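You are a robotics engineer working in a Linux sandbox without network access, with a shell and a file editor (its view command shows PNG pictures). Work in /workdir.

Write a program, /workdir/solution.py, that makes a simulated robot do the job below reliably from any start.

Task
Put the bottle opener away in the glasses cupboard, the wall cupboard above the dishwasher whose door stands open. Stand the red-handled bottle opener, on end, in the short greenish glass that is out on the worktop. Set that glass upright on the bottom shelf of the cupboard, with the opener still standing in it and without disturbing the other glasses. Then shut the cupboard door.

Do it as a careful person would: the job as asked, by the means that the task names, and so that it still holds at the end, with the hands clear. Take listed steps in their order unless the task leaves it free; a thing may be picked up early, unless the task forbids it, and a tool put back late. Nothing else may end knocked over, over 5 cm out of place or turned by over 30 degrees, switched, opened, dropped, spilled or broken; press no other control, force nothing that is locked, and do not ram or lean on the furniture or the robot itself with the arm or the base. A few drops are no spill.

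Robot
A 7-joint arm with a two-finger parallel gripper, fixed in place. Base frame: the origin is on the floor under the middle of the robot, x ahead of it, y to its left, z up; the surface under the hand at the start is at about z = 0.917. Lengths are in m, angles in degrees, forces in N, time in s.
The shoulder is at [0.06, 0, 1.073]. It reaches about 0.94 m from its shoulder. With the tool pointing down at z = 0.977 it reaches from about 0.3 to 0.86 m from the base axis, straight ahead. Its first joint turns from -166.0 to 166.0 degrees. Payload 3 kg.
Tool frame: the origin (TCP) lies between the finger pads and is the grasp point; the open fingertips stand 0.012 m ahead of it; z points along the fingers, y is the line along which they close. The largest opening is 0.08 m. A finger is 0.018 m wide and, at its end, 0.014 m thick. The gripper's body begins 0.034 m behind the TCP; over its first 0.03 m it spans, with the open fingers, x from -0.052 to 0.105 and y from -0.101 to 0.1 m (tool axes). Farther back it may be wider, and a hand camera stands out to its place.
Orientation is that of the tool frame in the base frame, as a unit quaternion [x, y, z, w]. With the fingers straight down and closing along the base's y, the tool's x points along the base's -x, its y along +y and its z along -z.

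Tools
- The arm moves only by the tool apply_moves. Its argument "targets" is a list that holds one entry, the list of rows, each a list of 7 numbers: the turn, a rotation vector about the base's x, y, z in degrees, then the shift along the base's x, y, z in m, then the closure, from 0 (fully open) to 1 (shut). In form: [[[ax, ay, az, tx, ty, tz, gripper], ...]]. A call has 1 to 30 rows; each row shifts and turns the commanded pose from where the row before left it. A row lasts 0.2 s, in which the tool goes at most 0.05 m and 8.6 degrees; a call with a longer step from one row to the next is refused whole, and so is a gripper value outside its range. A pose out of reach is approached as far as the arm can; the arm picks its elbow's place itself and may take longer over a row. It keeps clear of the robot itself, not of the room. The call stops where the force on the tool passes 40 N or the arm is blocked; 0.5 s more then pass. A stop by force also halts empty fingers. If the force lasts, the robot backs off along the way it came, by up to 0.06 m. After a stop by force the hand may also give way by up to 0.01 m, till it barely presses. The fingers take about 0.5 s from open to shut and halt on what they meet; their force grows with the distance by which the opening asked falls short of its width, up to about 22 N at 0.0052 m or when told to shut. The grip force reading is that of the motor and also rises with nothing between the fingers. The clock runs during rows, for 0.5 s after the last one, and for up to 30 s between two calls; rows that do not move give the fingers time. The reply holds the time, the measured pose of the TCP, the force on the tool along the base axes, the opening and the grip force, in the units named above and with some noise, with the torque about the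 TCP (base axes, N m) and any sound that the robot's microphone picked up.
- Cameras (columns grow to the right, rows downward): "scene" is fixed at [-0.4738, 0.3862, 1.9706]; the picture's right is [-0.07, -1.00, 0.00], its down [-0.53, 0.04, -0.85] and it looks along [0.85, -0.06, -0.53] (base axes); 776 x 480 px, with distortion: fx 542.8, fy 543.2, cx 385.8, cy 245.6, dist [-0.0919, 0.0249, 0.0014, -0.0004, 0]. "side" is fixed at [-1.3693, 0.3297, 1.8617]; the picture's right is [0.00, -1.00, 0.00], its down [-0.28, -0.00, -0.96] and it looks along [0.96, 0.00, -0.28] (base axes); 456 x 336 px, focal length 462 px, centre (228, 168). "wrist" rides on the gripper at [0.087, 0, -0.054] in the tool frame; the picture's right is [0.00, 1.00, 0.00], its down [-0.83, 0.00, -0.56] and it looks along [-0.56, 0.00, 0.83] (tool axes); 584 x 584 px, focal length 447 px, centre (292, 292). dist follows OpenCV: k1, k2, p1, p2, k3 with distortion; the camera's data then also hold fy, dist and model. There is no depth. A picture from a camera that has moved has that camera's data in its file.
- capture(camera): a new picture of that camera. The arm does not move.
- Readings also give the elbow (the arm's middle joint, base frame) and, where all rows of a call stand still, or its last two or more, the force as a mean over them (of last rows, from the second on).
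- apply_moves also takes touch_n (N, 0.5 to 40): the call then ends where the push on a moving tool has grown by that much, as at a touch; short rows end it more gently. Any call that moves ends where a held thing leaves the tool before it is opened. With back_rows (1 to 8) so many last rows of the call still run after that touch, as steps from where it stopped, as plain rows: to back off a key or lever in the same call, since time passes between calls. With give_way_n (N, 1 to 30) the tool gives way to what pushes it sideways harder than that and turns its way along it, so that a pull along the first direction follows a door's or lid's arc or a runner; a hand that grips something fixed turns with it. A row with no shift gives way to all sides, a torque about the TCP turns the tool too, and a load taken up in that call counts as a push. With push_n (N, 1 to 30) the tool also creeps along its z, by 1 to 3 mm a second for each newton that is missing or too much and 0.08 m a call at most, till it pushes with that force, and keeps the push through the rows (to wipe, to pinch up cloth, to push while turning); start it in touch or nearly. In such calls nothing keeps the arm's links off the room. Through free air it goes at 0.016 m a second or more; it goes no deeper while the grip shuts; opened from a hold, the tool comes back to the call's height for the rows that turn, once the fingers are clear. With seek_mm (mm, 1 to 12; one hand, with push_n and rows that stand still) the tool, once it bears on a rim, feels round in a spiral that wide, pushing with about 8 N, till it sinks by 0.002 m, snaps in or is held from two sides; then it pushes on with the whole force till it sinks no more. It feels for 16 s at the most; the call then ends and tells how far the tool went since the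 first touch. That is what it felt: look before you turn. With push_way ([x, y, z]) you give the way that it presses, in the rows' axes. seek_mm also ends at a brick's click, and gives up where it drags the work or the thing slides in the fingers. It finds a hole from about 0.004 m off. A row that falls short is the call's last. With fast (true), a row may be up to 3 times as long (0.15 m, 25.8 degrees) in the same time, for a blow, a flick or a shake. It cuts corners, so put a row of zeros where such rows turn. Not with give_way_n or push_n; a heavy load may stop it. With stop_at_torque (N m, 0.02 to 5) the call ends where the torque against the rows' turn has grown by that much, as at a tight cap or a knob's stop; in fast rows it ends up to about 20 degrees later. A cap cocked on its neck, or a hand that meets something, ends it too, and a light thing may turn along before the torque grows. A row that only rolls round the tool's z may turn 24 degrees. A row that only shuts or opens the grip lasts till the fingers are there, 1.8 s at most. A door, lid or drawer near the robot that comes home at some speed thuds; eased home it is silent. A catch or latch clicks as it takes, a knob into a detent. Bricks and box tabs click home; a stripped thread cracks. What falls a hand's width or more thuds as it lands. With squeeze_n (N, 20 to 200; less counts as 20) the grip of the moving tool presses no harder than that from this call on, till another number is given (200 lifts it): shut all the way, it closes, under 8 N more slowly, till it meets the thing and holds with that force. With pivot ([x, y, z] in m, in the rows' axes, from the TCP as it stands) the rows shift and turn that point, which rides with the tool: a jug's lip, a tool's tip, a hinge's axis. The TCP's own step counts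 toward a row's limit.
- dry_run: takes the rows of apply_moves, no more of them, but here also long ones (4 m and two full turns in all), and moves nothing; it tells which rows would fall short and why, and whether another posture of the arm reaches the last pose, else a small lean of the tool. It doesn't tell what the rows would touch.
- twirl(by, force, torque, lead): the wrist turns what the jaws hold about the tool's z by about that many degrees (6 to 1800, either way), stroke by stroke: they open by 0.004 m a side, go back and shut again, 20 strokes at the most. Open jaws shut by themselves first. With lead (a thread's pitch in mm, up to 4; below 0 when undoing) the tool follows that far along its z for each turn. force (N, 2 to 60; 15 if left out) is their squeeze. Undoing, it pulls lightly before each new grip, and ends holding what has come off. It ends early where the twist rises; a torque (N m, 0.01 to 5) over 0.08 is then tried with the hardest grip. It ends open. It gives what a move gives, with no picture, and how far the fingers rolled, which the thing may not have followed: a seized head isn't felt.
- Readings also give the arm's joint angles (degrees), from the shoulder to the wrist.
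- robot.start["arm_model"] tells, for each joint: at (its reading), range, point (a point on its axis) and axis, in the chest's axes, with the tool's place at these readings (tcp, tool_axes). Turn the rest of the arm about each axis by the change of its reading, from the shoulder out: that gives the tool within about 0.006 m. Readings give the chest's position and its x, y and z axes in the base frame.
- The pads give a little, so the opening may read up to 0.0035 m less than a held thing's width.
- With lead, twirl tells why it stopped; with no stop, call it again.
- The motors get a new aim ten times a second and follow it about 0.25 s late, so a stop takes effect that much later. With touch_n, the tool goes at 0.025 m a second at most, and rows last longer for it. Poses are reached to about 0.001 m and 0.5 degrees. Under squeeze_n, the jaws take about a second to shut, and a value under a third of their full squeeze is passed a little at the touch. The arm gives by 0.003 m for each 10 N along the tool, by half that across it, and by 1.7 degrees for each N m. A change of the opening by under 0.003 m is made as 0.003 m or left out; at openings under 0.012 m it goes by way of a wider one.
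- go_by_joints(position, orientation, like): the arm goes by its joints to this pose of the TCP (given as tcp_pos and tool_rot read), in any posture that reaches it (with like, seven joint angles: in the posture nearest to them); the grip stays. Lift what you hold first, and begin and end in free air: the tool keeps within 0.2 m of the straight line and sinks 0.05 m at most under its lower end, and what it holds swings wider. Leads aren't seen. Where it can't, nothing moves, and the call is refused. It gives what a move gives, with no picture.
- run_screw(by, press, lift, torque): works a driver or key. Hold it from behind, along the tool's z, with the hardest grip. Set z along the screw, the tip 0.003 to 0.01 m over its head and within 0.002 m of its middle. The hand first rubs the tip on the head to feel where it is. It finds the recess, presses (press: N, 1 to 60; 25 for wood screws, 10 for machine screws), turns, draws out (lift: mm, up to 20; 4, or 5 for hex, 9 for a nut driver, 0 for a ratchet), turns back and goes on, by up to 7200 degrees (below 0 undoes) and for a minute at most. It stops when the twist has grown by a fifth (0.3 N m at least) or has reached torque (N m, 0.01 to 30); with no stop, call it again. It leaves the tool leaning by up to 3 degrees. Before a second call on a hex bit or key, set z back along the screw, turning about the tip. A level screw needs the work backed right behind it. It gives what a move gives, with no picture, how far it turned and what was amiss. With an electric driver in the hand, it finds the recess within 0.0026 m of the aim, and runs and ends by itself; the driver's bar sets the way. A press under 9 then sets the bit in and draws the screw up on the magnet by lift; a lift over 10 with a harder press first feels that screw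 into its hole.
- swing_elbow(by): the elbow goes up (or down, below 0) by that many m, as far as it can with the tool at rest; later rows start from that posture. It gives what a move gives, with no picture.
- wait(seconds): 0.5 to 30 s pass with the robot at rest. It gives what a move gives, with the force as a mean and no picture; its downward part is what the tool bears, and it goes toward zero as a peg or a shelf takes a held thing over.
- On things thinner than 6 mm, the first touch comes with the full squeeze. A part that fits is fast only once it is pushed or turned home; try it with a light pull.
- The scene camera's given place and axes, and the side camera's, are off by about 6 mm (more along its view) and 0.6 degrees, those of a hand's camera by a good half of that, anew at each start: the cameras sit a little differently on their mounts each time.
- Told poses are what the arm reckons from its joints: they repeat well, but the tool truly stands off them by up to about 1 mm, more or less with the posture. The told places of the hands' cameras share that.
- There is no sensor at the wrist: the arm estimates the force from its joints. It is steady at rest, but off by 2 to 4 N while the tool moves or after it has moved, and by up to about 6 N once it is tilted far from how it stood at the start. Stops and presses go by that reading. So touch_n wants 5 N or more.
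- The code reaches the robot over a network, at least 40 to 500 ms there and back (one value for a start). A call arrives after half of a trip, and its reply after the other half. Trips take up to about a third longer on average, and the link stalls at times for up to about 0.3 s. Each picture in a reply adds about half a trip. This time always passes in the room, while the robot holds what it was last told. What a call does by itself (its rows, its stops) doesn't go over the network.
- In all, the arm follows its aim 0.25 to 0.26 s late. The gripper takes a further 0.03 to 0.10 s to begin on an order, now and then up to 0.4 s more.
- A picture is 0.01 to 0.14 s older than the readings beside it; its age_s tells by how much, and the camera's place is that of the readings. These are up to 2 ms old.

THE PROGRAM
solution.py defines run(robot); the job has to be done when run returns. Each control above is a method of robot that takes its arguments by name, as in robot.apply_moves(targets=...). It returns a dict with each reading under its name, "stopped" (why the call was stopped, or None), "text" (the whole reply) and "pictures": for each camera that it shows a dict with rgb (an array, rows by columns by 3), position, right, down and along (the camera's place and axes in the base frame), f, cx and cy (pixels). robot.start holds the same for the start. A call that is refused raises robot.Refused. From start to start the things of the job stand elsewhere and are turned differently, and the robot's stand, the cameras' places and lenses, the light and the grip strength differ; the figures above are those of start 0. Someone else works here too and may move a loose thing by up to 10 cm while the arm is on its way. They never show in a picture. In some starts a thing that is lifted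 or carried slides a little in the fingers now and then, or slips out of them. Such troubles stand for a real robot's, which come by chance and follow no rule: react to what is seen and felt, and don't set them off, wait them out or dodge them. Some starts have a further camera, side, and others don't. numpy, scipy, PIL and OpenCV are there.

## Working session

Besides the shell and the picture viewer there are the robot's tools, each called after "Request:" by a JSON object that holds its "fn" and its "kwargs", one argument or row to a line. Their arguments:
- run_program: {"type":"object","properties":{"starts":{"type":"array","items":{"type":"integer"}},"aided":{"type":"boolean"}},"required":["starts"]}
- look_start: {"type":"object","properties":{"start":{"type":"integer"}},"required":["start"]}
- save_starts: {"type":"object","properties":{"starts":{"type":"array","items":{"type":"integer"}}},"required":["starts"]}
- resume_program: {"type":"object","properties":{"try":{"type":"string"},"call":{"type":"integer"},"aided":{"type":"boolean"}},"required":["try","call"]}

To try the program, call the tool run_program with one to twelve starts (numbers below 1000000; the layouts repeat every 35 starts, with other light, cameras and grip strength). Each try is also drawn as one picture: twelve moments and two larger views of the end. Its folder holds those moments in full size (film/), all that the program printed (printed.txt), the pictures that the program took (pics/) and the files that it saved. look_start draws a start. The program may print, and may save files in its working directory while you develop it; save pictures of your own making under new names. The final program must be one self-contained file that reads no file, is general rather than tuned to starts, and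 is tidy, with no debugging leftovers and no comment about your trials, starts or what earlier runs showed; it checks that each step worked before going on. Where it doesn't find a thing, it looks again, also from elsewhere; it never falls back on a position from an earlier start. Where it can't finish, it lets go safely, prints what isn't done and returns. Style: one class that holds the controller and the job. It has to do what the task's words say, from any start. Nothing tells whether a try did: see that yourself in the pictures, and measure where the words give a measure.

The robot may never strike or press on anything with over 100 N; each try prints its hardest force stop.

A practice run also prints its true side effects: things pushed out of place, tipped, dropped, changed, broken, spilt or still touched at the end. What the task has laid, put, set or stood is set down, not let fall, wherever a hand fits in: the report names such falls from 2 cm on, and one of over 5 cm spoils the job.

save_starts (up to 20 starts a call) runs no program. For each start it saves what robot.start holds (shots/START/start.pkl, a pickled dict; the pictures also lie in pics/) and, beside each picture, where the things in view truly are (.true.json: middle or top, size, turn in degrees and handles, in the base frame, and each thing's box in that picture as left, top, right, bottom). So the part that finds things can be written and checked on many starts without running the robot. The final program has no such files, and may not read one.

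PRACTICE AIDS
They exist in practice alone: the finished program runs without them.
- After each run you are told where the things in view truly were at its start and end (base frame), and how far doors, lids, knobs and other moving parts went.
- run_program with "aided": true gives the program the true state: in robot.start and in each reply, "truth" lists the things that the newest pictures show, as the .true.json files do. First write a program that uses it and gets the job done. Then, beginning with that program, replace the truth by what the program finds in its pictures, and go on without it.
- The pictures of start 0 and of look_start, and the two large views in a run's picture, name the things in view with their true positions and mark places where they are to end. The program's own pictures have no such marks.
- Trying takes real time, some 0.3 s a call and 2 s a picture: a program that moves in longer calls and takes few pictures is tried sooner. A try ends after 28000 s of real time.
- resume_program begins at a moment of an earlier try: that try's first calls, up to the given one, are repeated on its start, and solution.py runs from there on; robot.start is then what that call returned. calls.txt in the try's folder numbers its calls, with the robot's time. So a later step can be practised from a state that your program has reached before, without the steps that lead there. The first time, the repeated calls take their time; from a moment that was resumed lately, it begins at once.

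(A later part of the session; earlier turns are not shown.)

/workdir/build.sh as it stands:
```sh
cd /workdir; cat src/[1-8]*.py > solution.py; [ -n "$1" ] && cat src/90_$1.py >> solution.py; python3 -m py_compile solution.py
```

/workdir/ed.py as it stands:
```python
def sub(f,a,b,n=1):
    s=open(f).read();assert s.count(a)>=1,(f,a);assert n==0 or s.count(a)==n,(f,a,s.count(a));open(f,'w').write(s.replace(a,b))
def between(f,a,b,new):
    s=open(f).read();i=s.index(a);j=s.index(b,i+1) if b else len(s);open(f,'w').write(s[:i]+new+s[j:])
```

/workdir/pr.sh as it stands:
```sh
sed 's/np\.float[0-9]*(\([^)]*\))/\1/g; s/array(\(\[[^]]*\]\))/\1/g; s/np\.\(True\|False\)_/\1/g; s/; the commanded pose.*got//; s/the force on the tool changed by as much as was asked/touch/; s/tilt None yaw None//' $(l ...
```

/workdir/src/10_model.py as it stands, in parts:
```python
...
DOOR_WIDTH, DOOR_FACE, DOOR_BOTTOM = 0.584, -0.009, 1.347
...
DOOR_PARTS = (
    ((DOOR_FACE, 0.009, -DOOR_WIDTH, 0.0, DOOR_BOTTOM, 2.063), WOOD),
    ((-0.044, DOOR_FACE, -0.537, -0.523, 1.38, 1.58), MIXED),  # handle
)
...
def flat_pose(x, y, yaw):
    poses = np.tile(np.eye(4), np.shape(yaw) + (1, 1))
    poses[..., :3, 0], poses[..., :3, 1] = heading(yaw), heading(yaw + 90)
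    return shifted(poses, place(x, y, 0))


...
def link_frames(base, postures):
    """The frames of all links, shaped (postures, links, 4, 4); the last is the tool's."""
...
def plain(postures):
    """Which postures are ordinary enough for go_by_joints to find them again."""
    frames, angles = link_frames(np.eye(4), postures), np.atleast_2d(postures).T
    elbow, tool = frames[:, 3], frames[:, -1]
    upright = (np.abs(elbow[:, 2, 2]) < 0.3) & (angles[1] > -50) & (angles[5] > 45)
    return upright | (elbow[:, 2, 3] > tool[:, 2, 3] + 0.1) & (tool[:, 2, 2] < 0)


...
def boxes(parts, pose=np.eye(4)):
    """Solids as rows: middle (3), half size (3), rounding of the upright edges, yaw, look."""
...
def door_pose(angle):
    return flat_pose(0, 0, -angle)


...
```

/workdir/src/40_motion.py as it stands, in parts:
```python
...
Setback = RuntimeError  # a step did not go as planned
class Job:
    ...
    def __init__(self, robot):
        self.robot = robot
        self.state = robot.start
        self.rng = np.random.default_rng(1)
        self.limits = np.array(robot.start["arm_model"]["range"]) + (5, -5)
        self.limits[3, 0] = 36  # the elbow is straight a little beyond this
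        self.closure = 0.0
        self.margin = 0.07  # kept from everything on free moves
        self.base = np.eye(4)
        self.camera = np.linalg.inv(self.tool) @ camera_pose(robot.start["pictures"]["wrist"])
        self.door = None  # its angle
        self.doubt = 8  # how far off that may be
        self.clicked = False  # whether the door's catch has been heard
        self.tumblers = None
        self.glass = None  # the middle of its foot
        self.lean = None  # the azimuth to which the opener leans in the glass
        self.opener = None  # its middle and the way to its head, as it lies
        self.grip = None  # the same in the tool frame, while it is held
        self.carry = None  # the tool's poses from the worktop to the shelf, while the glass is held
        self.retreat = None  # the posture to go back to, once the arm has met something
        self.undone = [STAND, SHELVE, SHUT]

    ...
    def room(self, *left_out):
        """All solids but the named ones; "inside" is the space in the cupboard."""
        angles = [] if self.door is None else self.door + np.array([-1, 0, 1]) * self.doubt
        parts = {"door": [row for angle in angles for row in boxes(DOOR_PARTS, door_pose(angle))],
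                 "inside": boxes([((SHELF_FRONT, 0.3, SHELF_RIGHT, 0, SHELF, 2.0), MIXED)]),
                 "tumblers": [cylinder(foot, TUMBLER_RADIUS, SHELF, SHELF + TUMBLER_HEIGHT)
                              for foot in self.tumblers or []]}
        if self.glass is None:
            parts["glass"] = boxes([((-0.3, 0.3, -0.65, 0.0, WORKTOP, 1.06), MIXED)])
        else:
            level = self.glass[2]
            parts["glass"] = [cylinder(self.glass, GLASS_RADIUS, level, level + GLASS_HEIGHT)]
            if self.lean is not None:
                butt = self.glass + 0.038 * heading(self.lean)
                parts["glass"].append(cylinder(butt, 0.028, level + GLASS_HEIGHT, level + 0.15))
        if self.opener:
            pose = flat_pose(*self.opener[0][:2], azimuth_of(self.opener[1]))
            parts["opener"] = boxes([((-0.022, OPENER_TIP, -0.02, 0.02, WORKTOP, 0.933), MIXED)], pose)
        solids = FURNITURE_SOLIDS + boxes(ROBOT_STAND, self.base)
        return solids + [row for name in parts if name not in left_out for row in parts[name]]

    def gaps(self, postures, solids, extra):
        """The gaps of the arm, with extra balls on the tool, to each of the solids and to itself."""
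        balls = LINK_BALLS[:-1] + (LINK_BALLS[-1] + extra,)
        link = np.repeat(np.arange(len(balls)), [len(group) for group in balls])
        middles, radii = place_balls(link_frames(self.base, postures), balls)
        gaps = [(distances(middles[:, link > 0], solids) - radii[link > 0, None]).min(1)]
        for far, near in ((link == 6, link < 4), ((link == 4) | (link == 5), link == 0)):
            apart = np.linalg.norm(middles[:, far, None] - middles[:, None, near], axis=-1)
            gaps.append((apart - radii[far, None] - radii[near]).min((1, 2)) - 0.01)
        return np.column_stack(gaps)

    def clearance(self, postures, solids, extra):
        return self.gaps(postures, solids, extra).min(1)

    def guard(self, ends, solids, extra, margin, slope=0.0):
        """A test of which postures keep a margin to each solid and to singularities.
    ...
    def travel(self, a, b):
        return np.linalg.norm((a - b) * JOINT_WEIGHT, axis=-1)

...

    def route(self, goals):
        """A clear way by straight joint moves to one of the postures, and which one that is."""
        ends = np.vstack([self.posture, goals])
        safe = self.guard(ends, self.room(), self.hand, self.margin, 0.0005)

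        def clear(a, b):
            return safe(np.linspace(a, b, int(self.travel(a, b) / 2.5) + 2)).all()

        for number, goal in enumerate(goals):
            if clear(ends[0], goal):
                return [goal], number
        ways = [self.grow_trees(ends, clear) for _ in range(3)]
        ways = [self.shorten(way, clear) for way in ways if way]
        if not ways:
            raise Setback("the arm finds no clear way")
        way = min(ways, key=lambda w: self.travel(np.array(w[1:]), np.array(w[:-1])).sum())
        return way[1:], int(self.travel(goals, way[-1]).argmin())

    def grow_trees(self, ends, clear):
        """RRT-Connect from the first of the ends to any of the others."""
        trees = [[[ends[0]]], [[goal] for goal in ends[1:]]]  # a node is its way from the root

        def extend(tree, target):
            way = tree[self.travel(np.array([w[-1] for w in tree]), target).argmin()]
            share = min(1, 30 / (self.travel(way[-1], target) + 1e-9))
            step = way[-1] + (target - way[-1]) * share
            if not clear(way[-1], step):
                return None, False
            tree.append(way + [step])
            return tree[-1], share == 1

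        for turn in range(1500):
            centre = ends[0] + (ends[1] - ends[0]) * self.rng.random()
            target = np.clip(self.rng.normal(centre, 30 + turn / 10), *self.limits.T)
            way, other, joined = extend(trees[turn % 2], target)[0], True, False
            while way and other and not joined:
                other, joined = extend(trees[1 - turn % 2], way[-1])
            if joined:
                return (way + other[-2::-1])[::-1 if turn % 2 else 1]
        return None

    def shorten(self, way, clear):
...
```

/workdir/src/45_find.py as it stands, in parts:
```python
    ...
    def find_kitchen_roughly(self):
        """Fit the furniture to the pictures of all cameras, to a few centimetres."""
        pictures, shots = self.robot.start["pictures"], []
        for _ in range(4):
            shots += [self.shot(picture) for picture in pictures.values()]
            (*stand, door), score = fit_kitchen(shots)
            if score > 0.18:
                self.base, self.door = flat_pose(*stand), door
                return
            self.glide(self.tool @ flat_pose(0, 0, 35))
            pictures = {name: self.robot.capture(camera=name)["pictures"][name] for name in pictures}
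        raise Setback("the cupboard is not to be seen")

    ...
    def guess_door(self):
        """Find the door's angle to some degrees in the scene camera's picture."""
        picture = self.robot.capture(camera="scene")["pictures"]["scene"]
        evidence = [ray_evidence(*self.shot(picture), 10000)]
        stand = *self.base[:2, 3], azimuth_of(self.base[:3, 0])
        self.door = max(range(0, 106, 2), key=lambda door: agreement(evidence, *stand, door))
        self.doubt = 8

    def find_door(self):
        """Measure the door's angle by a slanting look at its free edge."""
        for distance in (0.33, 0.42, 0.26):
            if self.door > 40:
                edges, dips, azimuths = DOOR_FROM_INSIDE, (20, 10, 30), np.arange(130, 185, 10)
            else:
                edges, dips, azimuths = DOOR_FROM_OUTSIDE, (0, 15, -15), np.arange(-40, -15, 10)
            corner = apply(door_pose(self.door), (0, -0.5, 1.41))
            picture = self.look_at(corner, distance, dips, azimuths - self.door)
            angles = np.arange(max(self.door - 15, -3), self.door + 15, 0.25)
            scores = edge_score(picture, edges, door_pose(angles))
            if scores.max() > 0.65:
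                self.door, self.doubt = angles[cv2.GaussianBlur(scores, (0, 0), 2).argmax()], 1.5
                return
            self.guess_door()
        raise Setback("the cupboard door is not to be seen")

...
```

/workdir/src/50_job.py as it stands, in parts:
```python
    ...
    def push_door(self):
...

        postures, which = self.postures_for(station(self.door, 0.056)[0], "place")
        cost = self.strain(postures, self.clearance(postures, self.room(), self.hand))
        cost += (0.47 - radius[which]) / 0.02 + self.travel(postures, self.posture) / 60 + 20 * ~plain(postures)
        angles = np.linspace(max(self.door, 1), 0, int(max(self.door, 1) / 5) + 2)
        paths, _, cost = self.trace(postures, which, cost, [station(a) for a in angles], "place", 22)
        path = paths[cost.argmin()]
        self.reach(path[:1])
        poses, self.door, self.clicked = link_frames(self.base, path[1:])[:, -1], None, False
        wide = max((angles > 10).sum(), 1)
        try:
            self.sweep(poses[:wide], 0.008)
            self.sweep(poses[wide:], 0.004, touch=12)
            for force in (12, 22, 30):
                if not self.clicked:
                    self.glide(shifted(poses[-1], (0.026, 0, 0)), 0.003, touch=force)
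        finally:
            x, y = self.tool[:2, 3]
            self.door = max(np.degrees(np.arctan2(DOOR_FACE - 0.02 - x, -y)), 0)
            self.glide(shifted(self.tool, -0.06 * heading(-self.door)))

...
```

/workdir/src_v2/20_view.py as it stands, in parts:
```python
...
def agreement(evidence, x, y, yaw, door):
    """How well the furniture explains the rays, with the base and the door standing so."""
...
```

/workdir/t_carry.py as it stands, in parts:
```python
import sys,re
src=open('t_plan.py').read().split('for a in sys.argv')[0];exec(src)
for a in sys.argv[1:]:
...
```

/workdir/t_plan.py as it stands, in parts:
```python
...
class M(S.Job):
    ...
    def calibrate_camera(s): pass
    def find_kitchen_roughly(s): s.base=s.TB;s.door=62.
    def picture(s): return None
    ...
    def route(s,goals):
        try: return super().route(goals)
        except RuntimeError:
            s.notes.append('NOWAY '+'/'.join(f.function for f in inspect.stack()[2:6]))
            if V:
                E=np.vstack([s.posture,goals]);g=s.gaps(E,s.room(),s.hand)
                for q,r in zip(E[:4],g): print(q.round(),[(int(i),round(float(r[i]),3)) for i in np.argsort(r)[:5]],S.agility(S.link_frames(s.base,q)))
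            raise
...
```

View /workdir/runs/014_start17/pics/000_scene.png

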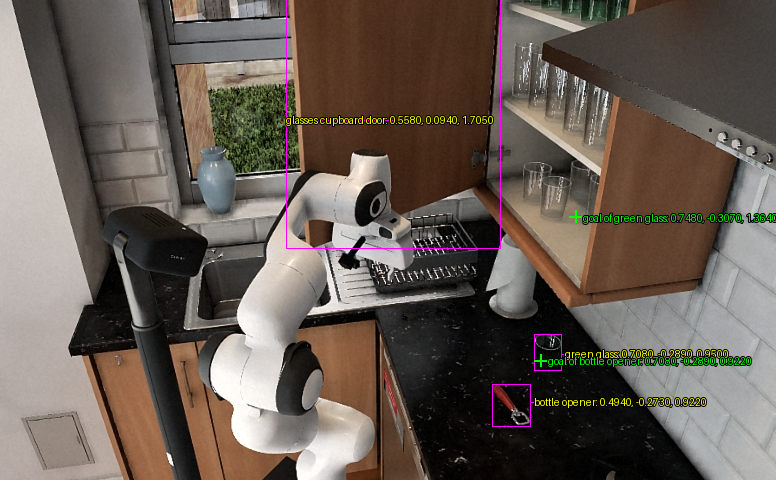

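View /workdir/runs/014_start17/pics/000_side.png

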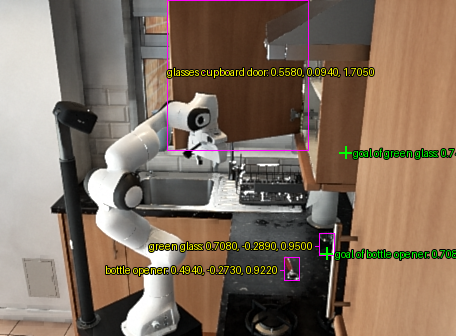

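```bash
cd /workdir && export OMP_NUM_THREADS=1 OPENBLAS_NUM_THREADS=1 && python3 - <<'E'
from ed import *
f='src/40_motion.py'
sub(f,'''        self.door = None  # its angle
        self.doubt = 8  # how far off that may be
''','''        self.door = None  # its angle
        self.doubt = np.inf  # how far off that may be
        self.fan = []  # the door as solids, at the angles that it may have
''')
sub(f,'''        angles = [] if self.door is None else self.door + np.array([-1, 0, 1]) * self.doubt
        parts = {"door": [row for angle in angles for row in boxes(DOOR_PARTS, door_pose(angle))],
''','''        parts = {"door": self.fan,
''')
sub(f,'''    def gaps(self, postures, solids, extra):
''','''    def note_door(self, angle, doubt):
        """Note that the door stands within a doubt of an angle, though not where the arm is."""
        self.door, self.doubt = angle, doubt
        leaves = [boxes(DOOR_PARTS, door_pose(a)) for a in angle + doubt * np.linspace(-1, 1, 5)]
        self.fan = [row for leaf in leaves if self.clearance(self.posture, leaf, [])[0] > 0 for row in leaf]

    def gaps(self, postures, solids, extra):
''')
between(f,'''    def route(self, goals):''','''    def grow_trees''','''    def route(self, goals):
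        """A clear way by straight joint moves to one of the postures, and which one that is.

        Where it can, it keeps to plain postures but for a leeway round its ends.
        """
        ends = np.vstack([self.posture, goals])
        safe = self.guard(ends, self.room(), self.hand, self.margin, 0.0005)

        def clear(a, b):
            line = np.linspace(a, b, int(self.travel(a, b) / 2.5) + 2)
            near = self.travel(line[:, None], ends).min(1) < leeway
            return (near | plain(line)).all() and safe(line).all()

        for leeway in (25, np.inf):
            for number, goal in enumerate(goals):
                if clear(ends[0], goal):
                    return [goal], number
            ways = [self.grow_trees(ends, clear) for _ in range(3)]
            ways = [self.shorten(way, clear) for way in ways if way]
            if ways:
                way = min(ways, key=lambda w: self.travel(np.array(w[1:]), np.array(w[:-1])).sum())
                return way[1:], int(self.travel(goals, way[-1]).argmin())
        raise Setback("the arm finds no clear way")

''')
f='src/45_find.py'
sub(f,'''                self.base, self.door = flat_pose(*stand), door
''','''                self.base = flat_pose(*stand)
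                self.note_door(door, 8)
''')
sub(f,'''        self.door = max(range(0, 106, 2), key=lambda door: agreement(evidence, *stand, door))
        self.doubt = 8
''','''        self.note_door(max(range(0, 106, 2), key=lambda door: agreement(evidence, *stand, door)), 8)
''')
sub(f,'''                self.door, self.doubt = angles[cv2.GaussianBlur(scores, (0, 0), 2).argmax()], 1.5
''','''                self.note_door(angles[cv2.GaussianBlur(scores, (0, 0), 2).argmax()], 1.5)
''')
f='src/50_job.py'
sub(f,'''        poses, self.door, self.clicked = link_frames(self.base, path[1:])[:, -1], None, False
''','''        poses, self.fan, self.clicked = link_frames(self.base, path[1:])[:, -1], [], False
''')
sub(f,'''            self.door = max(np.degrees(np.arctan2(DOOR_FACE - 0.02 - x, -y)), 0)
''','''            self.note_door(max(np.degrees(np.arctan2(DOOR_FACE - 0.02 - x, -y)), 0), 2)
''')
sub('t_plan.py','s.base=s.TB;s.door=62.','s.base=s.TB;s.note_door(62.,8)')
E
./build.sh; (timeout 560 python3 t_plan.py 17 14 0 2 3 4 6 7 8 9 10 11 2>&1 | cut -c1-400) > /tmp/a.txt & (timeout 560 python3 t_plan.py 5 26 1 12 13 15 16 18 19 20 21 22 2>&1 | cut -c1-400) > /tmp/b.txt; wait; cat /tmp/a.txt /tmp/b.txt
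```

```text
17 calls 54 jumps 17 path 1082 t 22 lean -30 pitch 17 | grasp -24 14 | at [ 0.092 -0.45 ] | ok
14 calls 54 jumps 24 path 1070 t 25 lean -20 pitch 25 | grasp -14 14 | at [ 0.092 -0.45 ] | ok
0 calls 48 jumps 12 path 997 t 23 lean -10 pitch 33 | grasp -9 14 | at [ 0.092 -0.45 ] | ok
2 calls 69 jumps 22 path 1258 t 31 Setback: the arm cannot reach the glass. | LAID | lean -0 pitch 33 | grasp -14 14 | at [ 0.092 -0.45 ] | ok
3 calls 60 jumps 22 path 1267 t 22 lean -0 pitch 33 | grasp -1 14 | at [ 0.092 -0.45 ] | ok
4 calls 51 jumps 15 path 1025 t 24 lean -30 pitch 17 | grasp -22 14 | at [ 0.082 -0.45 ] | ok
6 calls 54 jumps 17 path 1169 t 23 lean -10 pitch 33 | grasp -20 14 | at [ 0.092 -0.45 ] | ok
7 calls 62 jumps 18 path 1458 t 19 lean 80 pitch 33 | grasp 5 10 | at [ 0.037 -0.44 ] | off 14 in go/push_glass_in/push_glass_in | odd in go/push_glass_in/push_glass_in | PUSHED to 0.084 | at [ 0.084 -0.44 ] | ok
8 calls 50 jumps 13 path 962 t 27 lean -30 pitch 17 | grasp -22 14 | at [ 0.092 -0.45 ] | ok
9 calls 63 jumps 22 path 1294 t 37 lean -20 pitch 25 | grasp -28 14 | at [ 0.092 -0.46 ] | (cut in reach/go/look_at) | (cut in reach/go/look_at) | ok
10 calls 55 jumps 21 path 1125 t 27 lean -30 pitch 17 | grasp -26 14 | at [ 0.092 -0.45 ] | ok
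11 calls 62 jumps 28 path 1450 t 25 lean -40 pitch 25 | grasp -49 14 | at [ 0.082 -0.44 ] | ok
5 calls 60 jumps 23 path 1370 t 27 lean -60 pitch 17 | grasp -13 14 | at [ 0.092 -0.44 ] | ok
26 calls 75 jumps 27 path 1420 t 39 Setback: the arm cannot reach the glass. | LAID | lean -20 pitch 33 | grasp -19 14 | at [ 0.082 -0.45 ] | ok
1 calls 52 jumps 17 path 1036 t 23 lean -20 pitch 25 | grasp -27 14 | at [ 0.092 -0.45 ] | ok
12 calls 54 jumps 22 path 1164 t 29 lean -40 pitch 17 | grasp -24 14 | at [ 0.092 -0.45 ] | ok
13 calls 50 jumps 12 path 958 t 21 lean -10 pitch 33 | grasp -15 14 | at [ 0.092 -0.45 ] | ok
15 calls 54 jumps 15 path 980 t 26 lean -10 pitch 25 | grasp -6 14 | at [ 0.092 -0.45 ] | ok
16 calls 56 jumps 18 path 1076 t 25 lean 10 pitch 33 | grasp 8 14 | at [ 0.092 -0.45 ] | ok
18 calls 51 jumps 20 path 1075 t 21 lean -20 pitch 33 | grasp -30 14 | at [ 0.092 -0.45 ] | ok
19 calls 57 jumps 21 path 1008 t 23 lean -0 pitch 33 | grasp 0 14 | at [ 0.092 -0.45 ] | ok
20 calls 47 jumps 13 path 987 t 21 lean -30 pitch 17 | grasp -30 14 | at [ 0.092 -0.45 ] | ok
21 calls 51 jumps 17 path 1035 t 22 lean -10 pitch 17 | grasp -3 14 | at [ 0.092 -0.45 ] | ok
22 calls 51 jumps 18 path 1050 t 21 lean 0 pitch 25 | grasp -1 14 | at [ 0.092 -0.45 ] | ok
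```

```bash
cd /workdir && ./build.sh dev
```

```text
(no output)
```

Request:
{"fn": "run_program", "kwargs": {
  "starts": [13,17,3],
  "aided": true
}}

```text
start 13: the program ran to its end; ended at 265 s after 119 calls; force stops 0; side effects: none; picture: runs/015_start13/film.png
truly, at the start (base frame, m): bottle opener middle [0.551, 0.186, 0.922], turned -11.0 degrees; green glass middle [0.624, 0.443, 0.95], turned 154.0 degrees; glasses cupboard door middle [0.378, 0.611, 1.705], turned to 62.0 degrees (shut 0.0, open 105.0); front left burner cap middle [0.515, -0.02, 0.94], turned -90.0 degrees; front left pan support middle [0.515, -0.02, 0.938], turned -90.0 degrees; back left burner cap middle [0.755, 0.005, 0.94], turned -90.0 degrees; back left pan support middle [0.755, 0.005, 0.938], turned -90.0 degrees; tall glass middle [0.722, 0.242, 1.67], turned -99.0 degrees
truly, at the end (base frame, m): bottle opener middle [0.722, 0.297, 1.433], turned 94.0 degrees; green glass middle [0.722, 0.314, 1.404], turned -164.0 degrees; glasses cupboard door middle [0.639, 0.462, 1.705], turned to -0.0 degrees (shut 0.0, open 105.0); tall glass middle [0.72, 0.327, 1.67], turned -88.0 degrees; tall glass middle [0.722, 0.242, 1.67], turned -99.0 degrees
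truly, parts that move: glasses cupboard door turns from 0 (shut) to 105 (open) degrees: 62 at the start, -0 to 62 on the way, -0 at the end; left grease filter turns from 0 (shut) to 70 (open) degrees: 0.2 at the start, 0.2 to 0.2 on the way, 0.2 at the end; oven function knob turns from 0 (shut) to 180 (open) degrees: 0 at the start, 0 to 0 on the way, 0 at the end; gas hob front left knob turns from 0 (shut) to 160 (open) degrees: 0 at the start, 0 to 0 on the way, 0 at the end
Setback: what was held has slipped out.
Setback: what was held has slipped out.
Setback: the glass did not come to rest on the shelf.
Done: the glass stands in the shut cupboard with the opener in it.

start 17: the program ran to its end; ended at 163 s after 75 calls; force stops 0; side effects: none; picture: runs/015_start17/film.png
truly, at the start (base frame, m): bottle opener middle [0.494, -0.273, 0.922], turned -123.0 degrees; green glass middle [0.708, -0.289, 0.95], turned -149.0 degrees; glasses cupboard bottom shelf top [0.748, -0.307, 1.364], turned -135.0 degrees; glasses cupboard door middle [0.558, 0.094, 1.705], turned to 62.0 degrees (shut 0.0, open 105.0)
truly, at the end (base frame, m): bottle opener middle [0.593, -0.375, 1.435], turned 123.0 degrees; green glass middle [0.585, -0.365, 1.404], turned -135.0 degrees; glasses cupboard door middle [0.637, -0.196, 1.705], turned to -0.0 degrees (shut 0.0, open 105.0); water glass middle [0.772, -0.175, 1.412], turned -127.0 degrees
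truly, parts that move: glasses cupboard door turns from 0 (shut) to 105 (open) degrees: 62 at the start, -0 to 62 on the way, -0 at the end
Done: the glass stands in the shut cupboard with the opener in it.

start 3: the program ran to its end; ended at 200 s after 83 calls; force stops 0; side effects: none; picture: runs/015_start3/film.png
truly, at the start (base frame, m): bottle opener middle [0.734, 0.015, 0.922], turned 42.0 degrees; green glass middle [0.754, 0.367, 0.95], turned -67.0 degrees; glasses cupboard bottom shelf top [0.946, 0.212, 1.364], turned -90.0 degrees; glasses cupboard door middle [0.528, 0.361, 1.705], turned to 62.0 degrees (shut 0.0, open 105.0); water glass middle [0.875, 0.319, 1.412], turned -75.0 degrees; water glass middle [0.87, 0.415, 1.412], turned -82.0 degrees
truly, at the end (base frame, m): bottle opener middle [0.891, 0.051, 1.435], turned 158.0 degrees; green glass middle [0.879, 0.055, 1.404], turned -77.0 degrees; glasses cupboard bottom shelf top [0.946, 0.212, 1.364], turned -90.0 degrees; glasses cupboard door middle [0.789, 0.212, 1.705], turned to 0.0 degrees (shut 0.0, open 105.0); water glass middle [0.875, 0.319, 1.412], turned -75.0 degrees; water glass middle [0.87, 0.415, 1.412], turned -82.0 degrees; tall glass middle [0.871, 0.17, 1.67], turned -81.0 degrees; tall glass middle [0.87, 0.077, 1.67], turned -88.0 degrees; water glass middle [1.0, 0.206, 1.412], turned -90.0 degrees; tall glass middle [0.872, 0.265, 1.67], turned -89.0 degrees; tall glass middle [0.872, -0.008, 1.67], turned -99.0 degrees; water glass middle [1.0, 0.306, 1.412], turned -90.0 degrees
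truly, parts that move: glasses cupboard door turns from 0 (shut) to 105 (open) degrees: 62 at the start, 0 to 62 on the way, 0 at the end
Done: the glass stands in the shut cupboard with the opener in it.
```

```bash
cd /workdir; bash pr.sh runs/015_start13 220; bash pr.sh runs/015_start17 200; bash pr.sh runs/015_start3 200
```

```text
> 0 let_go t 0.0
    0 search ([ 0.0022, -0.0027, -0.0012], 3.8191776)
    0 fit_kitchen ([-0.645, -0.755,  0.   , 60.75 ], 0.4134571414743616)
< 0 find_kitchen_roughly ('err at shelf', [-12.,  -2.], 'yaw', 0.0, 'door', 60.75)
    4 search ([-0.0121, -0.0035,  1.4712], 3.2801466)
< 7 find_door (62.25, 62.0)
    10 find_rims [(0.63, 0.255, -0.265), (0.58, 0.257, -0.166), (0.38, 0.131, -0.152), (0.34, 0.26, -0.065), (0.22, 0.197, -0.196), (0.17, 0.195, -0.083), (0.15, 0.161, -0.292)]
< 10 survey ('err at shelf', [0.1, 0.2], 'yaw', -1.47, 'door', 62.25)
    15 find_rims ([0.79, 0.23, 0.19], [-0.006, -0.306,  0.99 ], [-0.8,  2.3,  0. ])
    15 find_standing_opener (0.0, None, 168)
    16 find_rims ([0.06, -1.0, -1.0], [-0.189, -0.546,  0.914], [-183.7, -238. ,  -75.5])
    16 find_rims ([0.31, -1.0, -1.0], [-0.036, -0.57 ,  0.914], [ -31.2, -262.1,  -75.5])
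    16 find_lying_opener (1.06, [1.9, 2.8, 1. ], 1.9)
< 16 plan_carry ('az', -16.0, 'spot', [ 0.086, -0.449,  1.428], -10.0, 'pitch', 14.0)
> 16 pick_opener t 28.3
    19 find_rims ([0.05, -1.0, -1.0], [-0.191, -0.545,  0.914], [-185.6, -236.3,  -75.5])
    19 find_rims ([0.42, -1.0, -1.0], [-0.033, -0.576,  0.914], [ -28.2, -267.5,  -75.5])
    19 find_lying_opener (1.12, [-0.6,  0.6,  1. ], 0.5)
   held 24 bottle opener [ 2.  -0.7  8.9] 18.0 w 0.0218
> 25 stand_opener t 49.6
  call 26 apply_moves t 53.5 stopped stopped in row 10: the held thing left the tool; the commanded pose is now the measured one dev 0.0 F [-1.3, -2.8, -0.6] w 0.0 []
   truth 26 bottle opener [0.577, 0.224, 0.917] tilt 168 yaw -2.0 
Setback: what was held has slipped out.
> 26 let_go t 53.5
   truth 27 bottle opener [0.577, 0.223, 0.917] tilt 161 yaw -1.0 
    28 find_rims ([0.11, 0.11, 0.11], [ 0.019, -0.596,  0.99 ], [  24.2, -287.7,    0. ])
    32 find_rims ([0.82, 0.16, 0.15], [-0.005, -0.309,  0.99 ], [ 0.2, -0.7,  0. ])
    32 find_standing_opener (0.0, None, 179)
    33 find_lying_opener (0.0, None, None)
    36 find_lying_opener (0.0, None, None)
    38 find_rims ([0.1, -1.0, -1.0], [-0.155, -0.529,  0.914], [-149.6, -220.7,  -75.5])
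    38 find_rims ([0.51, -1.0, -1.0], [-0.007, -0.532,  0.914], [  -1.4, -223.5,  -75.5])
    38 find_lying_opener (1.09, [ 2.1, -0.1, -1.6], -2.5)
< 38 plan_carry ('az', -16.0, 'spot', [ 0.086, -0.449,  1.428], -10.0, 'pitch', 14.0)
> 38 pick_opener t 68.7
    42 find_rims ([0.08, -1.0, -1.0], [-0.161, -0.528,  0.914], [-156.2, -220.2,  -75.5])
    42 find_rims ([0.44, -1.0, -1.0], [-0.01 , -0.53 ,  0.914], [  -4.9, -221.8,  -75.5])
    42 find_lying_opener (1.13, [-0.6,  0.7, -1.6], -0.8)
   held 47 bottle opener [0.4 0.1 3.1] 27.2 w 0.0221
> 48 stand_opener t 91.7
    52 find_held_opener [0.95, 'was', [1.5, 0. , 4.5], 19.8, 'now', [2.3, 0. , 5.2], 22.8, 'true', [ 1. , -1.2,  3.4], 28.1]
    53 find_rims ([0.79, 0.24, 0.17], [-0.005, -0.308,  0.99 ], [0.2, 0.3, 0. ])
  call 56 apply_moves t 114.5 stopped stopped in row 26: touch dev 0.0 F [-1.3, -3.7, 1.3] w 0.0218 []
< 56 set_down (True, [ 0.3, -0.7,  0.5])
   truth 57 bottle opener [0.639, 0.437, 0.979] tilt 117 yaw 162.0 
    59 find_rims ([0.64, 0.21, 0.16], [-0.006, -0.309,  0.99 ], [-0.8, -0.7,  0. ])
    59 find_standing_opener (0.92, 341.0, -19)
> 59 shelve_glass t 119.1
< 59 plan_carry ('az', -13.0, 'spot', [ 0.086, -0.449,  1.428], -10.0, 'pitch', 14.0)
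    61 find_rims ([0.61, 0.19, 0.16], [-0.006, -0.308,  0.99 ], [-0.8,  0.3,  0. ])
    61 find_standing_opener (0.92, 337.0, -19)
    63 find_rims ([0.59, -1.0, -1.0], [-0.006, -0.308,  0.99 ], [-0.8,  0.3,  0. ])
    63 find_standing_opener (0.92, 337.0, -19)
    65 find_rims ([0.39, -1.0, -1.0], [-0.005, -0.308,  0.99 ], [0.2, 0.3, 0. ])
    65 find_standing_opener (0.91, 337.0, -19)
   held 66 green glass [-22.3   0.5  12.4] 0.0 w 0.0697
  call 68 apply_moves t 135.4 stopped stopped in row 5: the held thing left the tool; the commanded pose is now the measured one dev 0.0 F [-0.4, -1.5, 0.1] w 0.0 []
   truth 68 bottle opener [0.561, 0.431, 0.982] tilt 114 yaw 37.0 
   truth 68 green glass [0.578, 0.438, 0.95] tilt 0 yaw 152.0 
Setback: what was held has slipped out.
> 68 let_go t 135.4
   truth 69 bottle opener [0.563, 0.43, 0.98] tilt 117 yaw 42.0 
    72 find_rims ([0.6, 0.17, 0.16], [-0.051, -0.313,  0.99 ], [ 0.6, -0.6,  0. ])
    72 find_standing_opener (0.89, 218.0, -136)
> 72 shelve_glass t 142.7
< 72 plan_carry ('az', -50.0, 'spot', [ 0.086, -0.449,  1.428], -10.0, 'pitch', 14.0)
    75 find_rims ([0.56, 0.25, 0.18], [-0.052, -0.312,  0.99 ], [-0.4,  0.4,  0. ])
    75 find_standing_opener (0.87, 225.0, -136)
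    77 find_rims ([0.52, -1.0, -1.0], [-0.051, -0.311,  0.99 ], [0.6, 1.4, 0. ])
    77 find_standing_opener (0.91, 217.0, -136)
    79 find_rims ([0.37, -1.0, -1.0], [-0.052, -0.312,  0.99 ], [-0.4,  0.4,  0. ])
    79 find_standing_opener (0.9, 209.0, -136)
   held 80 green glass [-22.1  -0.9  11.7] 0.0 w 0.0694
   truth 82 green glass [0.51, 0.335, 1.426] tilt 4 yaw -172.0 
   held 82 green glass [-16.3   0.2   9.1] 4.0 w 0.0677
    83 find_standing_opener (0.9, 259.0, -88)
   truth 84 green glass [0.725, 0.304, 1.432] tilt 7 yaw -163.0 
   held 84 green glass [-10.4  -0.3   8.5] 7.0 w 0.0666
< 85 set_down (False, [ 0.1,  0.5, -8.2])
Setback: the glass did not come to rest on the shelf.
> 85 let_go t 173.5
> 85 return_glass t 173.5
   truth 87 green glass [0.58, 0.438, 1.003] tilt 9 yaw 157.0 
   held 87 green glass [-4.2 -0.2  8.4] 9.0 w 0.066
   truth 88 green glass [0.579, 0.438, 0.964] tilt 11 yaw 157.0 
   held 88 green glass [-1.6 -0.3  8.3] 11.0 w 0.0653
< 88 set_down (False, [-0.7,  0.5, -6.7])
   truth 89 bottle opener [0.569, 0.425, 0.979] tilt 117 yaw 61.0 
   truth 89 green glass [0.578, 0.439, 0.95] tilt 0 yaw 157.0 
    92 find_rims ([0.56, 0.22, 0.18], [-0.051, -0.311,  0.99 ], [0.5, 0.2, 0. ])
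    92 find_standing_opener (0.92, 244.0, -118)
> 92 shelve_glass t 193.9
< 92 plan_carry ('az', -47.0, 'spot', [ 0.086, -0.439,  1.428], -10.0, 'pitch', 14.0)
    94 find_rims ([0.57, 0.24, 0.18], [-0.051, -0.311,  0.99 ], [0.5, 0.2, 0. ])
    94 find_standing_opener (0.93, 236.0, -118)
    96 find_rims ([0.53, -1.0, -1.0], [-0.052, -0.311,  0.99 ], [-0.5,  0.2,  0. ])
    96 find_standing_opener (0.92, 236.0, -118)
    98 find_rims ([0.4, -1.0, -1.0], [-0.052, -0.311,  0.99 ], [-0.5,  0.2,  0. ])
    98 find_standing_opener (0.95, 236.0, -118)
   held 99 green glass [-22.2   0.1  12. ] 0.0 w 0.0687
   truth 101 green glass [0.512, 0.345, 1.428] tilt 4 yaw -171.0 
   held 101 green glass [-14.3   0.4   9.1] 4.0 w 0.0673
    102 find_standing_opener (0.9, 262.0, -79)
  call 104 apply_moves t 221.8 stopped stopped in row 9: touch dev 0.0 F [-0.2, -2.2, 1.0] w 0.0673 []
< 104 set_down (True, [-1.1, -0.1, -5.5])
   truth 105 bottle opener [0.724, 0.297, 1.433] tilt 117 yaw 98.0 
   truth 105 green glass [0.723, 0.314, 1.405] tilt 2 yaw -164.0 
   truth 106 bottle opener [0.722, 0.297, 1.433] tilt 117 yaw 94.0 
   truth 106 green glass [0.722, 0.314, 1.404] tilt 0 yaw -164.0 
> 107 check_shelf t 228.7
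    108 find_rims ([0.57, 0.1, 0.09], [ 0.089, -0.438,  1.444], [-0.7,  1.7,  0. ])
    108 find_standing_opener (0.91, 285.0, -87)
> 108 push_door t 228.7
   truth 114 glasses cupboard door [0.449, 0.527, 1.705]  40.3
   truth 115 glasses cupboard door [0.568, 0.469, 1.705]  14.0
  call 116 apply_moves t 261.0 stopped None dev 0.0 F [-1.1, -3.9, 0.4] w 0.0 ['heard: click']
   truth 116 glasses cupboard door [0.639, 0.462, 1.705]  -0.0
< 119 find_door (-0.25, -0.0)
Done: the glass stands in the shut cupboard with the opener in it.
real time 456
> 0 let_go t 0.0
    0 search ([-0.0029,  0.0011,  0.004 ], 3.8205812)
    0 fit_kitchen ([-0.59 , -0.615, 45.5  , 62.   ], 0.3882290446801049)
< 0 find_kitchen_roughly ('err at shelf', [-8. , -6.3], 'yaw', 0.5, 'door', 62.0)
    5 search ([-0.0103, -0.0035, -0.9159], 3.5564995)
> 8 guess_door t 14.5
< 11 find_door (59.5, 62.0)
    14 find_rims [(0.8, 0.082, -0.186), (0.74, 0.088, -0.282), (0.74, 0.21, -0.293), (0.71, 0.211, -0.392), (0.7, 0.209, -0.194), (0.2, 0.146, -0.316), (0.2, 0.145, -0.207)]
< 14 survey ('err at shelf', [ 2.4, -1.9], 'yaw', 1.42, 'door', 59.5)
    19 find_rims ([0.75, 0.28, 0.18], [ 0.119, -0.311,  0.99 ], [-1.4, -3.9,  0. ])
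    19 find_standing_opener (0.0, None, 103)
    20 find_rims ([0.13, -1.0, -1.0], [-0.065, -0.358,  0.914], [-185.9,  -51.3,  -75.5])
    20 find_rims ([0.58, -1.0, -1.0], [-0.027, -0.504,  0.914], [-147.3, -197.1,  -75.5])
    20 find_lying_opener (1.12, [ 0.5, -2.9,  1. ], -1.4)
< 20 plan_carry ('az', -32.0, 'spot', [ 0.086, -0.449,  1.428], -10.0, 'pitch', 14.0)
> 20 pick_opener t 29.9
  call 23 go_by_joints t 42.2 stopped None dev 17.0 F [-2.3, 1.7, 0.0] w 0.0801 []
    24 find_rims ([0.15, -1.0, -1.0], [-0.068, -0.354,  0.914], [-188.6,  -47.1,  -75.5])
    24 find_rims ([0.53, -1.0, -1.0], [-0.028, -0.5  ,  0.914], [-148.4, -193.2,  -75.5])
    24 find_lying_opener (1.14, [-0.3, -0.4,  1. ], -0.4)
   held 29 bottle opener [-0.   0.6  3.7] 2.1 w 0.022
> 30 stand_opener t 54.1
    36 find_held_opener [0.96, 'was', [ 0.1, -0. ,  2.7], 3.9, 'now', [0.1, 0. , 2.7], 4.4, 'true', [ 0.3, -0.2,  3.1], 3.4]
    37 find_rims ([0.8, 0.18, 0.16], [ 0.121, -0.309,  0.99 ], [ 0.6, -1.9,  0. ])
  call 40 apply_moves t 75.8 stopped stopped in row 27: touch dev 0.0 F [-1.5, 1.0, -0.2] w 0.022 []
< 40 set_down (True, [ 1.2, -1.1, -1.5])
   truth 41 bottle opener [0.713, -0.301, 0.981] tilt 56 yaw 113.0 
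    43 find_rims ([0.69, 0.2, 0.15], [ 0.121, -0.308,  0.99 ], [ 0.6, -0.9,  0. ])
    43 find_standing_opener (0.92, 337.0, -21)
> 43 shelve_glass t 81.0
< 43 plan_carry ('az', -23.0, 'spot', [ 0.086, -0.449,  1.428], -10.0, 'pitch', 14.0)
    45 find_rims ([0.67, 0.19, 0.18], [ 0.121, -0.308,  0.99 ], [ 0.6, -0.9,  0. ])
    45 find_standing_opener (0.92, 338.0, -21)
    47 find_rims ([0.69, -1.0, -1.0], [ 0.121, -0.308,  0.99 ], [ 0.6, -0.9,  0. ])
    47 find_standing_opener (0.92, 337.0, -21)
    49 find_rims ([0.46, -1.0, -1.0], [ 0.121, -0.308,  0.99 ], [ 0.6, -0.9,  0. ])
    49 find_standing_opener (0.91, 337.0, -21)
   held 50 green glass [-21.8  -0.8  10.4] 0.0 w 0.0689
    54 find_standing_opener (0.91, 349.0, -14)
  call 56 apply_moves t 111.0 stopped stopped in row 8: touch dev 0.0 F [0.7, 0.7, -6.3] w 0.0689 []
< 56 set_down (True, [ 0.1,  0.6, -0.4])
> 59 check_shelf t 118.2
    60 find_rims ([0.55, 0.14, 0.08], [ 0.091, -0.448,  1.444], [0.3, 0.3, 0. ])
    60 find_standing_opener (0.94, 349.0, -14)
> 60 push_door t 118.2
   truth 68 glasses cupboard door [0.549, -0.018, 1.705]  39.9
   truth 69 glasses cupboard door [0.589, -0.136, 1.705]  15.2
   truth 70 glasses cupboard door [0.609, -0.165, 1.705]  8.2
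  call 71 apply_moves t 158.1 stopped None dev 0.0 F [-2.0, 0.7, -4.9] w 0.0 ['heard: click']
   truth 71 glasses cupboard door [0.637, -0.196, 1.705]  -0.0
  call 73 go_by_joints REFUSED [  21.  -38.   -6.  154. -124.  107.  -70.]
< 75 find_door (0.75, -0.0)
Done: the glass stands in the shut cupboard with the opener in it.
real time 249
> 0 let_go t 0.0
    0 search ([-0.0017, -0.002 ,  0.0078], 3.707529)
    0 fit_kitchen ([-0.79, -0.49, -0.75, 61.5 ], 0.4251862362452847)
< 0 find_kitchen_roughly ('err at shelf', [-6.4,  2.1], 'yaw', -0.75, 'door', 61.5)
    5 search ([-0.0035,  0.0053, -1.226 ], 2.9591799)
  call 6 apply_moves t 17.7 stopped None dev 0.0 F [-8.1, -0.5, 6.8] w 0.08 []
  call 7 go_by_joints t 19.7 stopped None dev 0.7 F [-8.3, -0.4, 7.6] w 0.08 []
> 8 guess_door t 19.7
  call 10 go_by_joints t 23.2 stopped None dev 1.7 F [-8.7, -0.8, 8.6] w 0.08 []
< 11 find_door (61.75, 62.0)
  call 12 go_by_joints t 26.3 stopped None dev 0.7 F [-6.2, -0.7, 8.9] w 0.08 []
    14 find_rims [(0.71, 0.213, -0.196), (0.6, 0.214, -0.296), (0.33, 0.087, -0.185), (0.23, 0.213, -0.096), (0.14, 0.146, -0.293), (0.12, 0.148, -0.217), (0.12, 0.068, -0.251)]
< 14 survey ('err at shelf', [-2.8, -2.2], 'yaw', 0.48, 'door', 61.75)
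    19 find_rims ([0.17, 0.17, 0.17], [-0.047, -0.318,  0.99 ], [ -12.6, -179.2,    0. ])
    21 find_rims ([0.8, 0.21, 0.21], [-0.034, -0.139,  0.99 ], [ 0.4, -0.2,  0. ])
    21 find_standing_opener (0.0, None, -140)
    22 find_lying_opener (0.0, None, None)
    25 find_lying_opener (0.0, None, None)
    27 find_rims ([0.3, -1.0, -1.0], [-0.014, -0.458,  0.914], [  20.8, -319.3,  -75.5])
    27 find_rims ([0.04, -1.0, -1.0], [-0.133, -0.557,  0.914], [ -98.8, -418.3,  -75.5])
    27 find_lying_opener (1.09, [2.7, 1.7, 1. ], 3.2)
< 27 plan_carry ('az', -6.0, 'spot', [ 0.086, -0.449,  1.428], -10.0, 'pitch', 14.0)
> 27 pick_opener t 49.2
   truth 29 bottle opener [0.667, 0.023, 0.921] tilt 18 yaw 16.0 
    30 find_rims ([0.31, -1.0, -1.0], [-0.071, -0.471,  0.914], [ -37. , -331.8,  -75.5])
    30 find_rims ([0.0, -1.0, -1.0], [-0.219, -0.515,  0.914], [-184.8, -375.9,  -75.5])
    30 find_lying_opener (1.11, [-0.5, -1.1,  0.5], -0.9)
    32 find_rims ([0.42, -1.0, -1.0], [-0.067, -0.465,  0.914], [ -32.5, -325.8,  -75.5])
    32 find_rims ([0.07, -1.0, -1.0], [-0.219, -0.509,  0.914], [-184.1, -370.2,  -75.5])
    32 find_lying_opener (1.13, [0.4, 0.2, 0.5], 1.9)
   held 37 bottle opener [2.4 0.5 4.8] 19.9 w 0.0221
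> 38 stand_opener t 78.6
    42 find_held_opener [0.96, 'was', [ 2.1, -0. ,  4.4], 19.8, 'now', [2.8, 0. , 5.1], 21.3, 'true', [2.7, 1.2, 4.5], 19.7]
    43 find_rims ([0.8, 0.18, 0.17], [-0.034, -0.14 ,  0.99 ], [ 0.4, -1.2,  0. ])
  call 46 apply_moves t 97.1 stopped stopped in row 27: touch dev 0.0 F [-0.9, -2.4, 5.5] w 0.0221 []
< 46 set_down (True, [ 0.6, -0.1, -2. ])
   truth 47 bottle opener [0.767, 0.365, 0.981] tilt 56 yaw 168.0 
    49 find_rims ([0.71, 0.25, 0.14], [-0.034, -0.14 ,  0.99 ], [ 0.4, -1.2,  0. ])
    49 find_standing_opener (0.9, 349.0, -13)
> 49 shelve_glass t 102.3
< 49 plan_carry ('az', 0.0, 'spot', [ 0.086, -0.449,  1.428], -10.0, 'pitch', 20.0)
    51 find_rims ([0.7, 0.17, 0.16], [-0.035, -0.139,  0.99 ], [-0.6, -0.2,  0. ])
    51 find_standing_opener (0.91, 345.0, -13)
    53 find_rims ([0.68, -1.0, -1.0], [-0.035, -0.139,  0.99 ], [-0.6, -0.2,  0. ])
    53 find_standing_opener (0.93, 349.0, -13)
    55 find_rims ([0.51, -1.0, -1.0], [-0.034, -0.139,  0.99 ], [ 0.4, -0.2,  0. ])
    55 find_standing_opener (0.94, 349.0, -13)
   held 56 green glass [-20.3   0.3  14.8] 0.0 w 0.0698
    60 find_standing_opener (0.95, 319.0, -42)
  call 62 apply_moves t 136.7 stopped stopped in row 9: touch dev 0.0 F [-2.0, -1.2, 5.3] w 0.0698 []
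< 62 set_down (True, [0.3, 0.5, 0.2])
> 65 check_shelf t 144.3
    66 find_rims ([0.48, 0.1, 0.06], [ 0.092, -0.45 ,  1.444], [-1.3, -0.6,  0. ])
    66 find_standing_opener (0.95, 337.0, -23)
> 66 push_door t 144.3
  call 68 go_by_joints t 153.7 stopped None dev 18.9 F [0.7, -2.4, 2.0] w 0.0 []
   truth 77 glasses cupboard door [0.601, 0.276, 1.705]  39.9
   truth 78 glasses cupboard door [0.722, 0.218, 1.705]  13.3
  call 79 apply_moves t 191.4 stopped None dev 0.0 F [-2.2, -2.3, 4.7] w 0.0 ['heard: click']
   truth 79 glasses cupboard door [0.789, 0.212, 1.705]  0.0
< 83 find_door (1.5, 0.0)
Done: the glass stands in the shut cupboard with the opener in it.
real time 286
```

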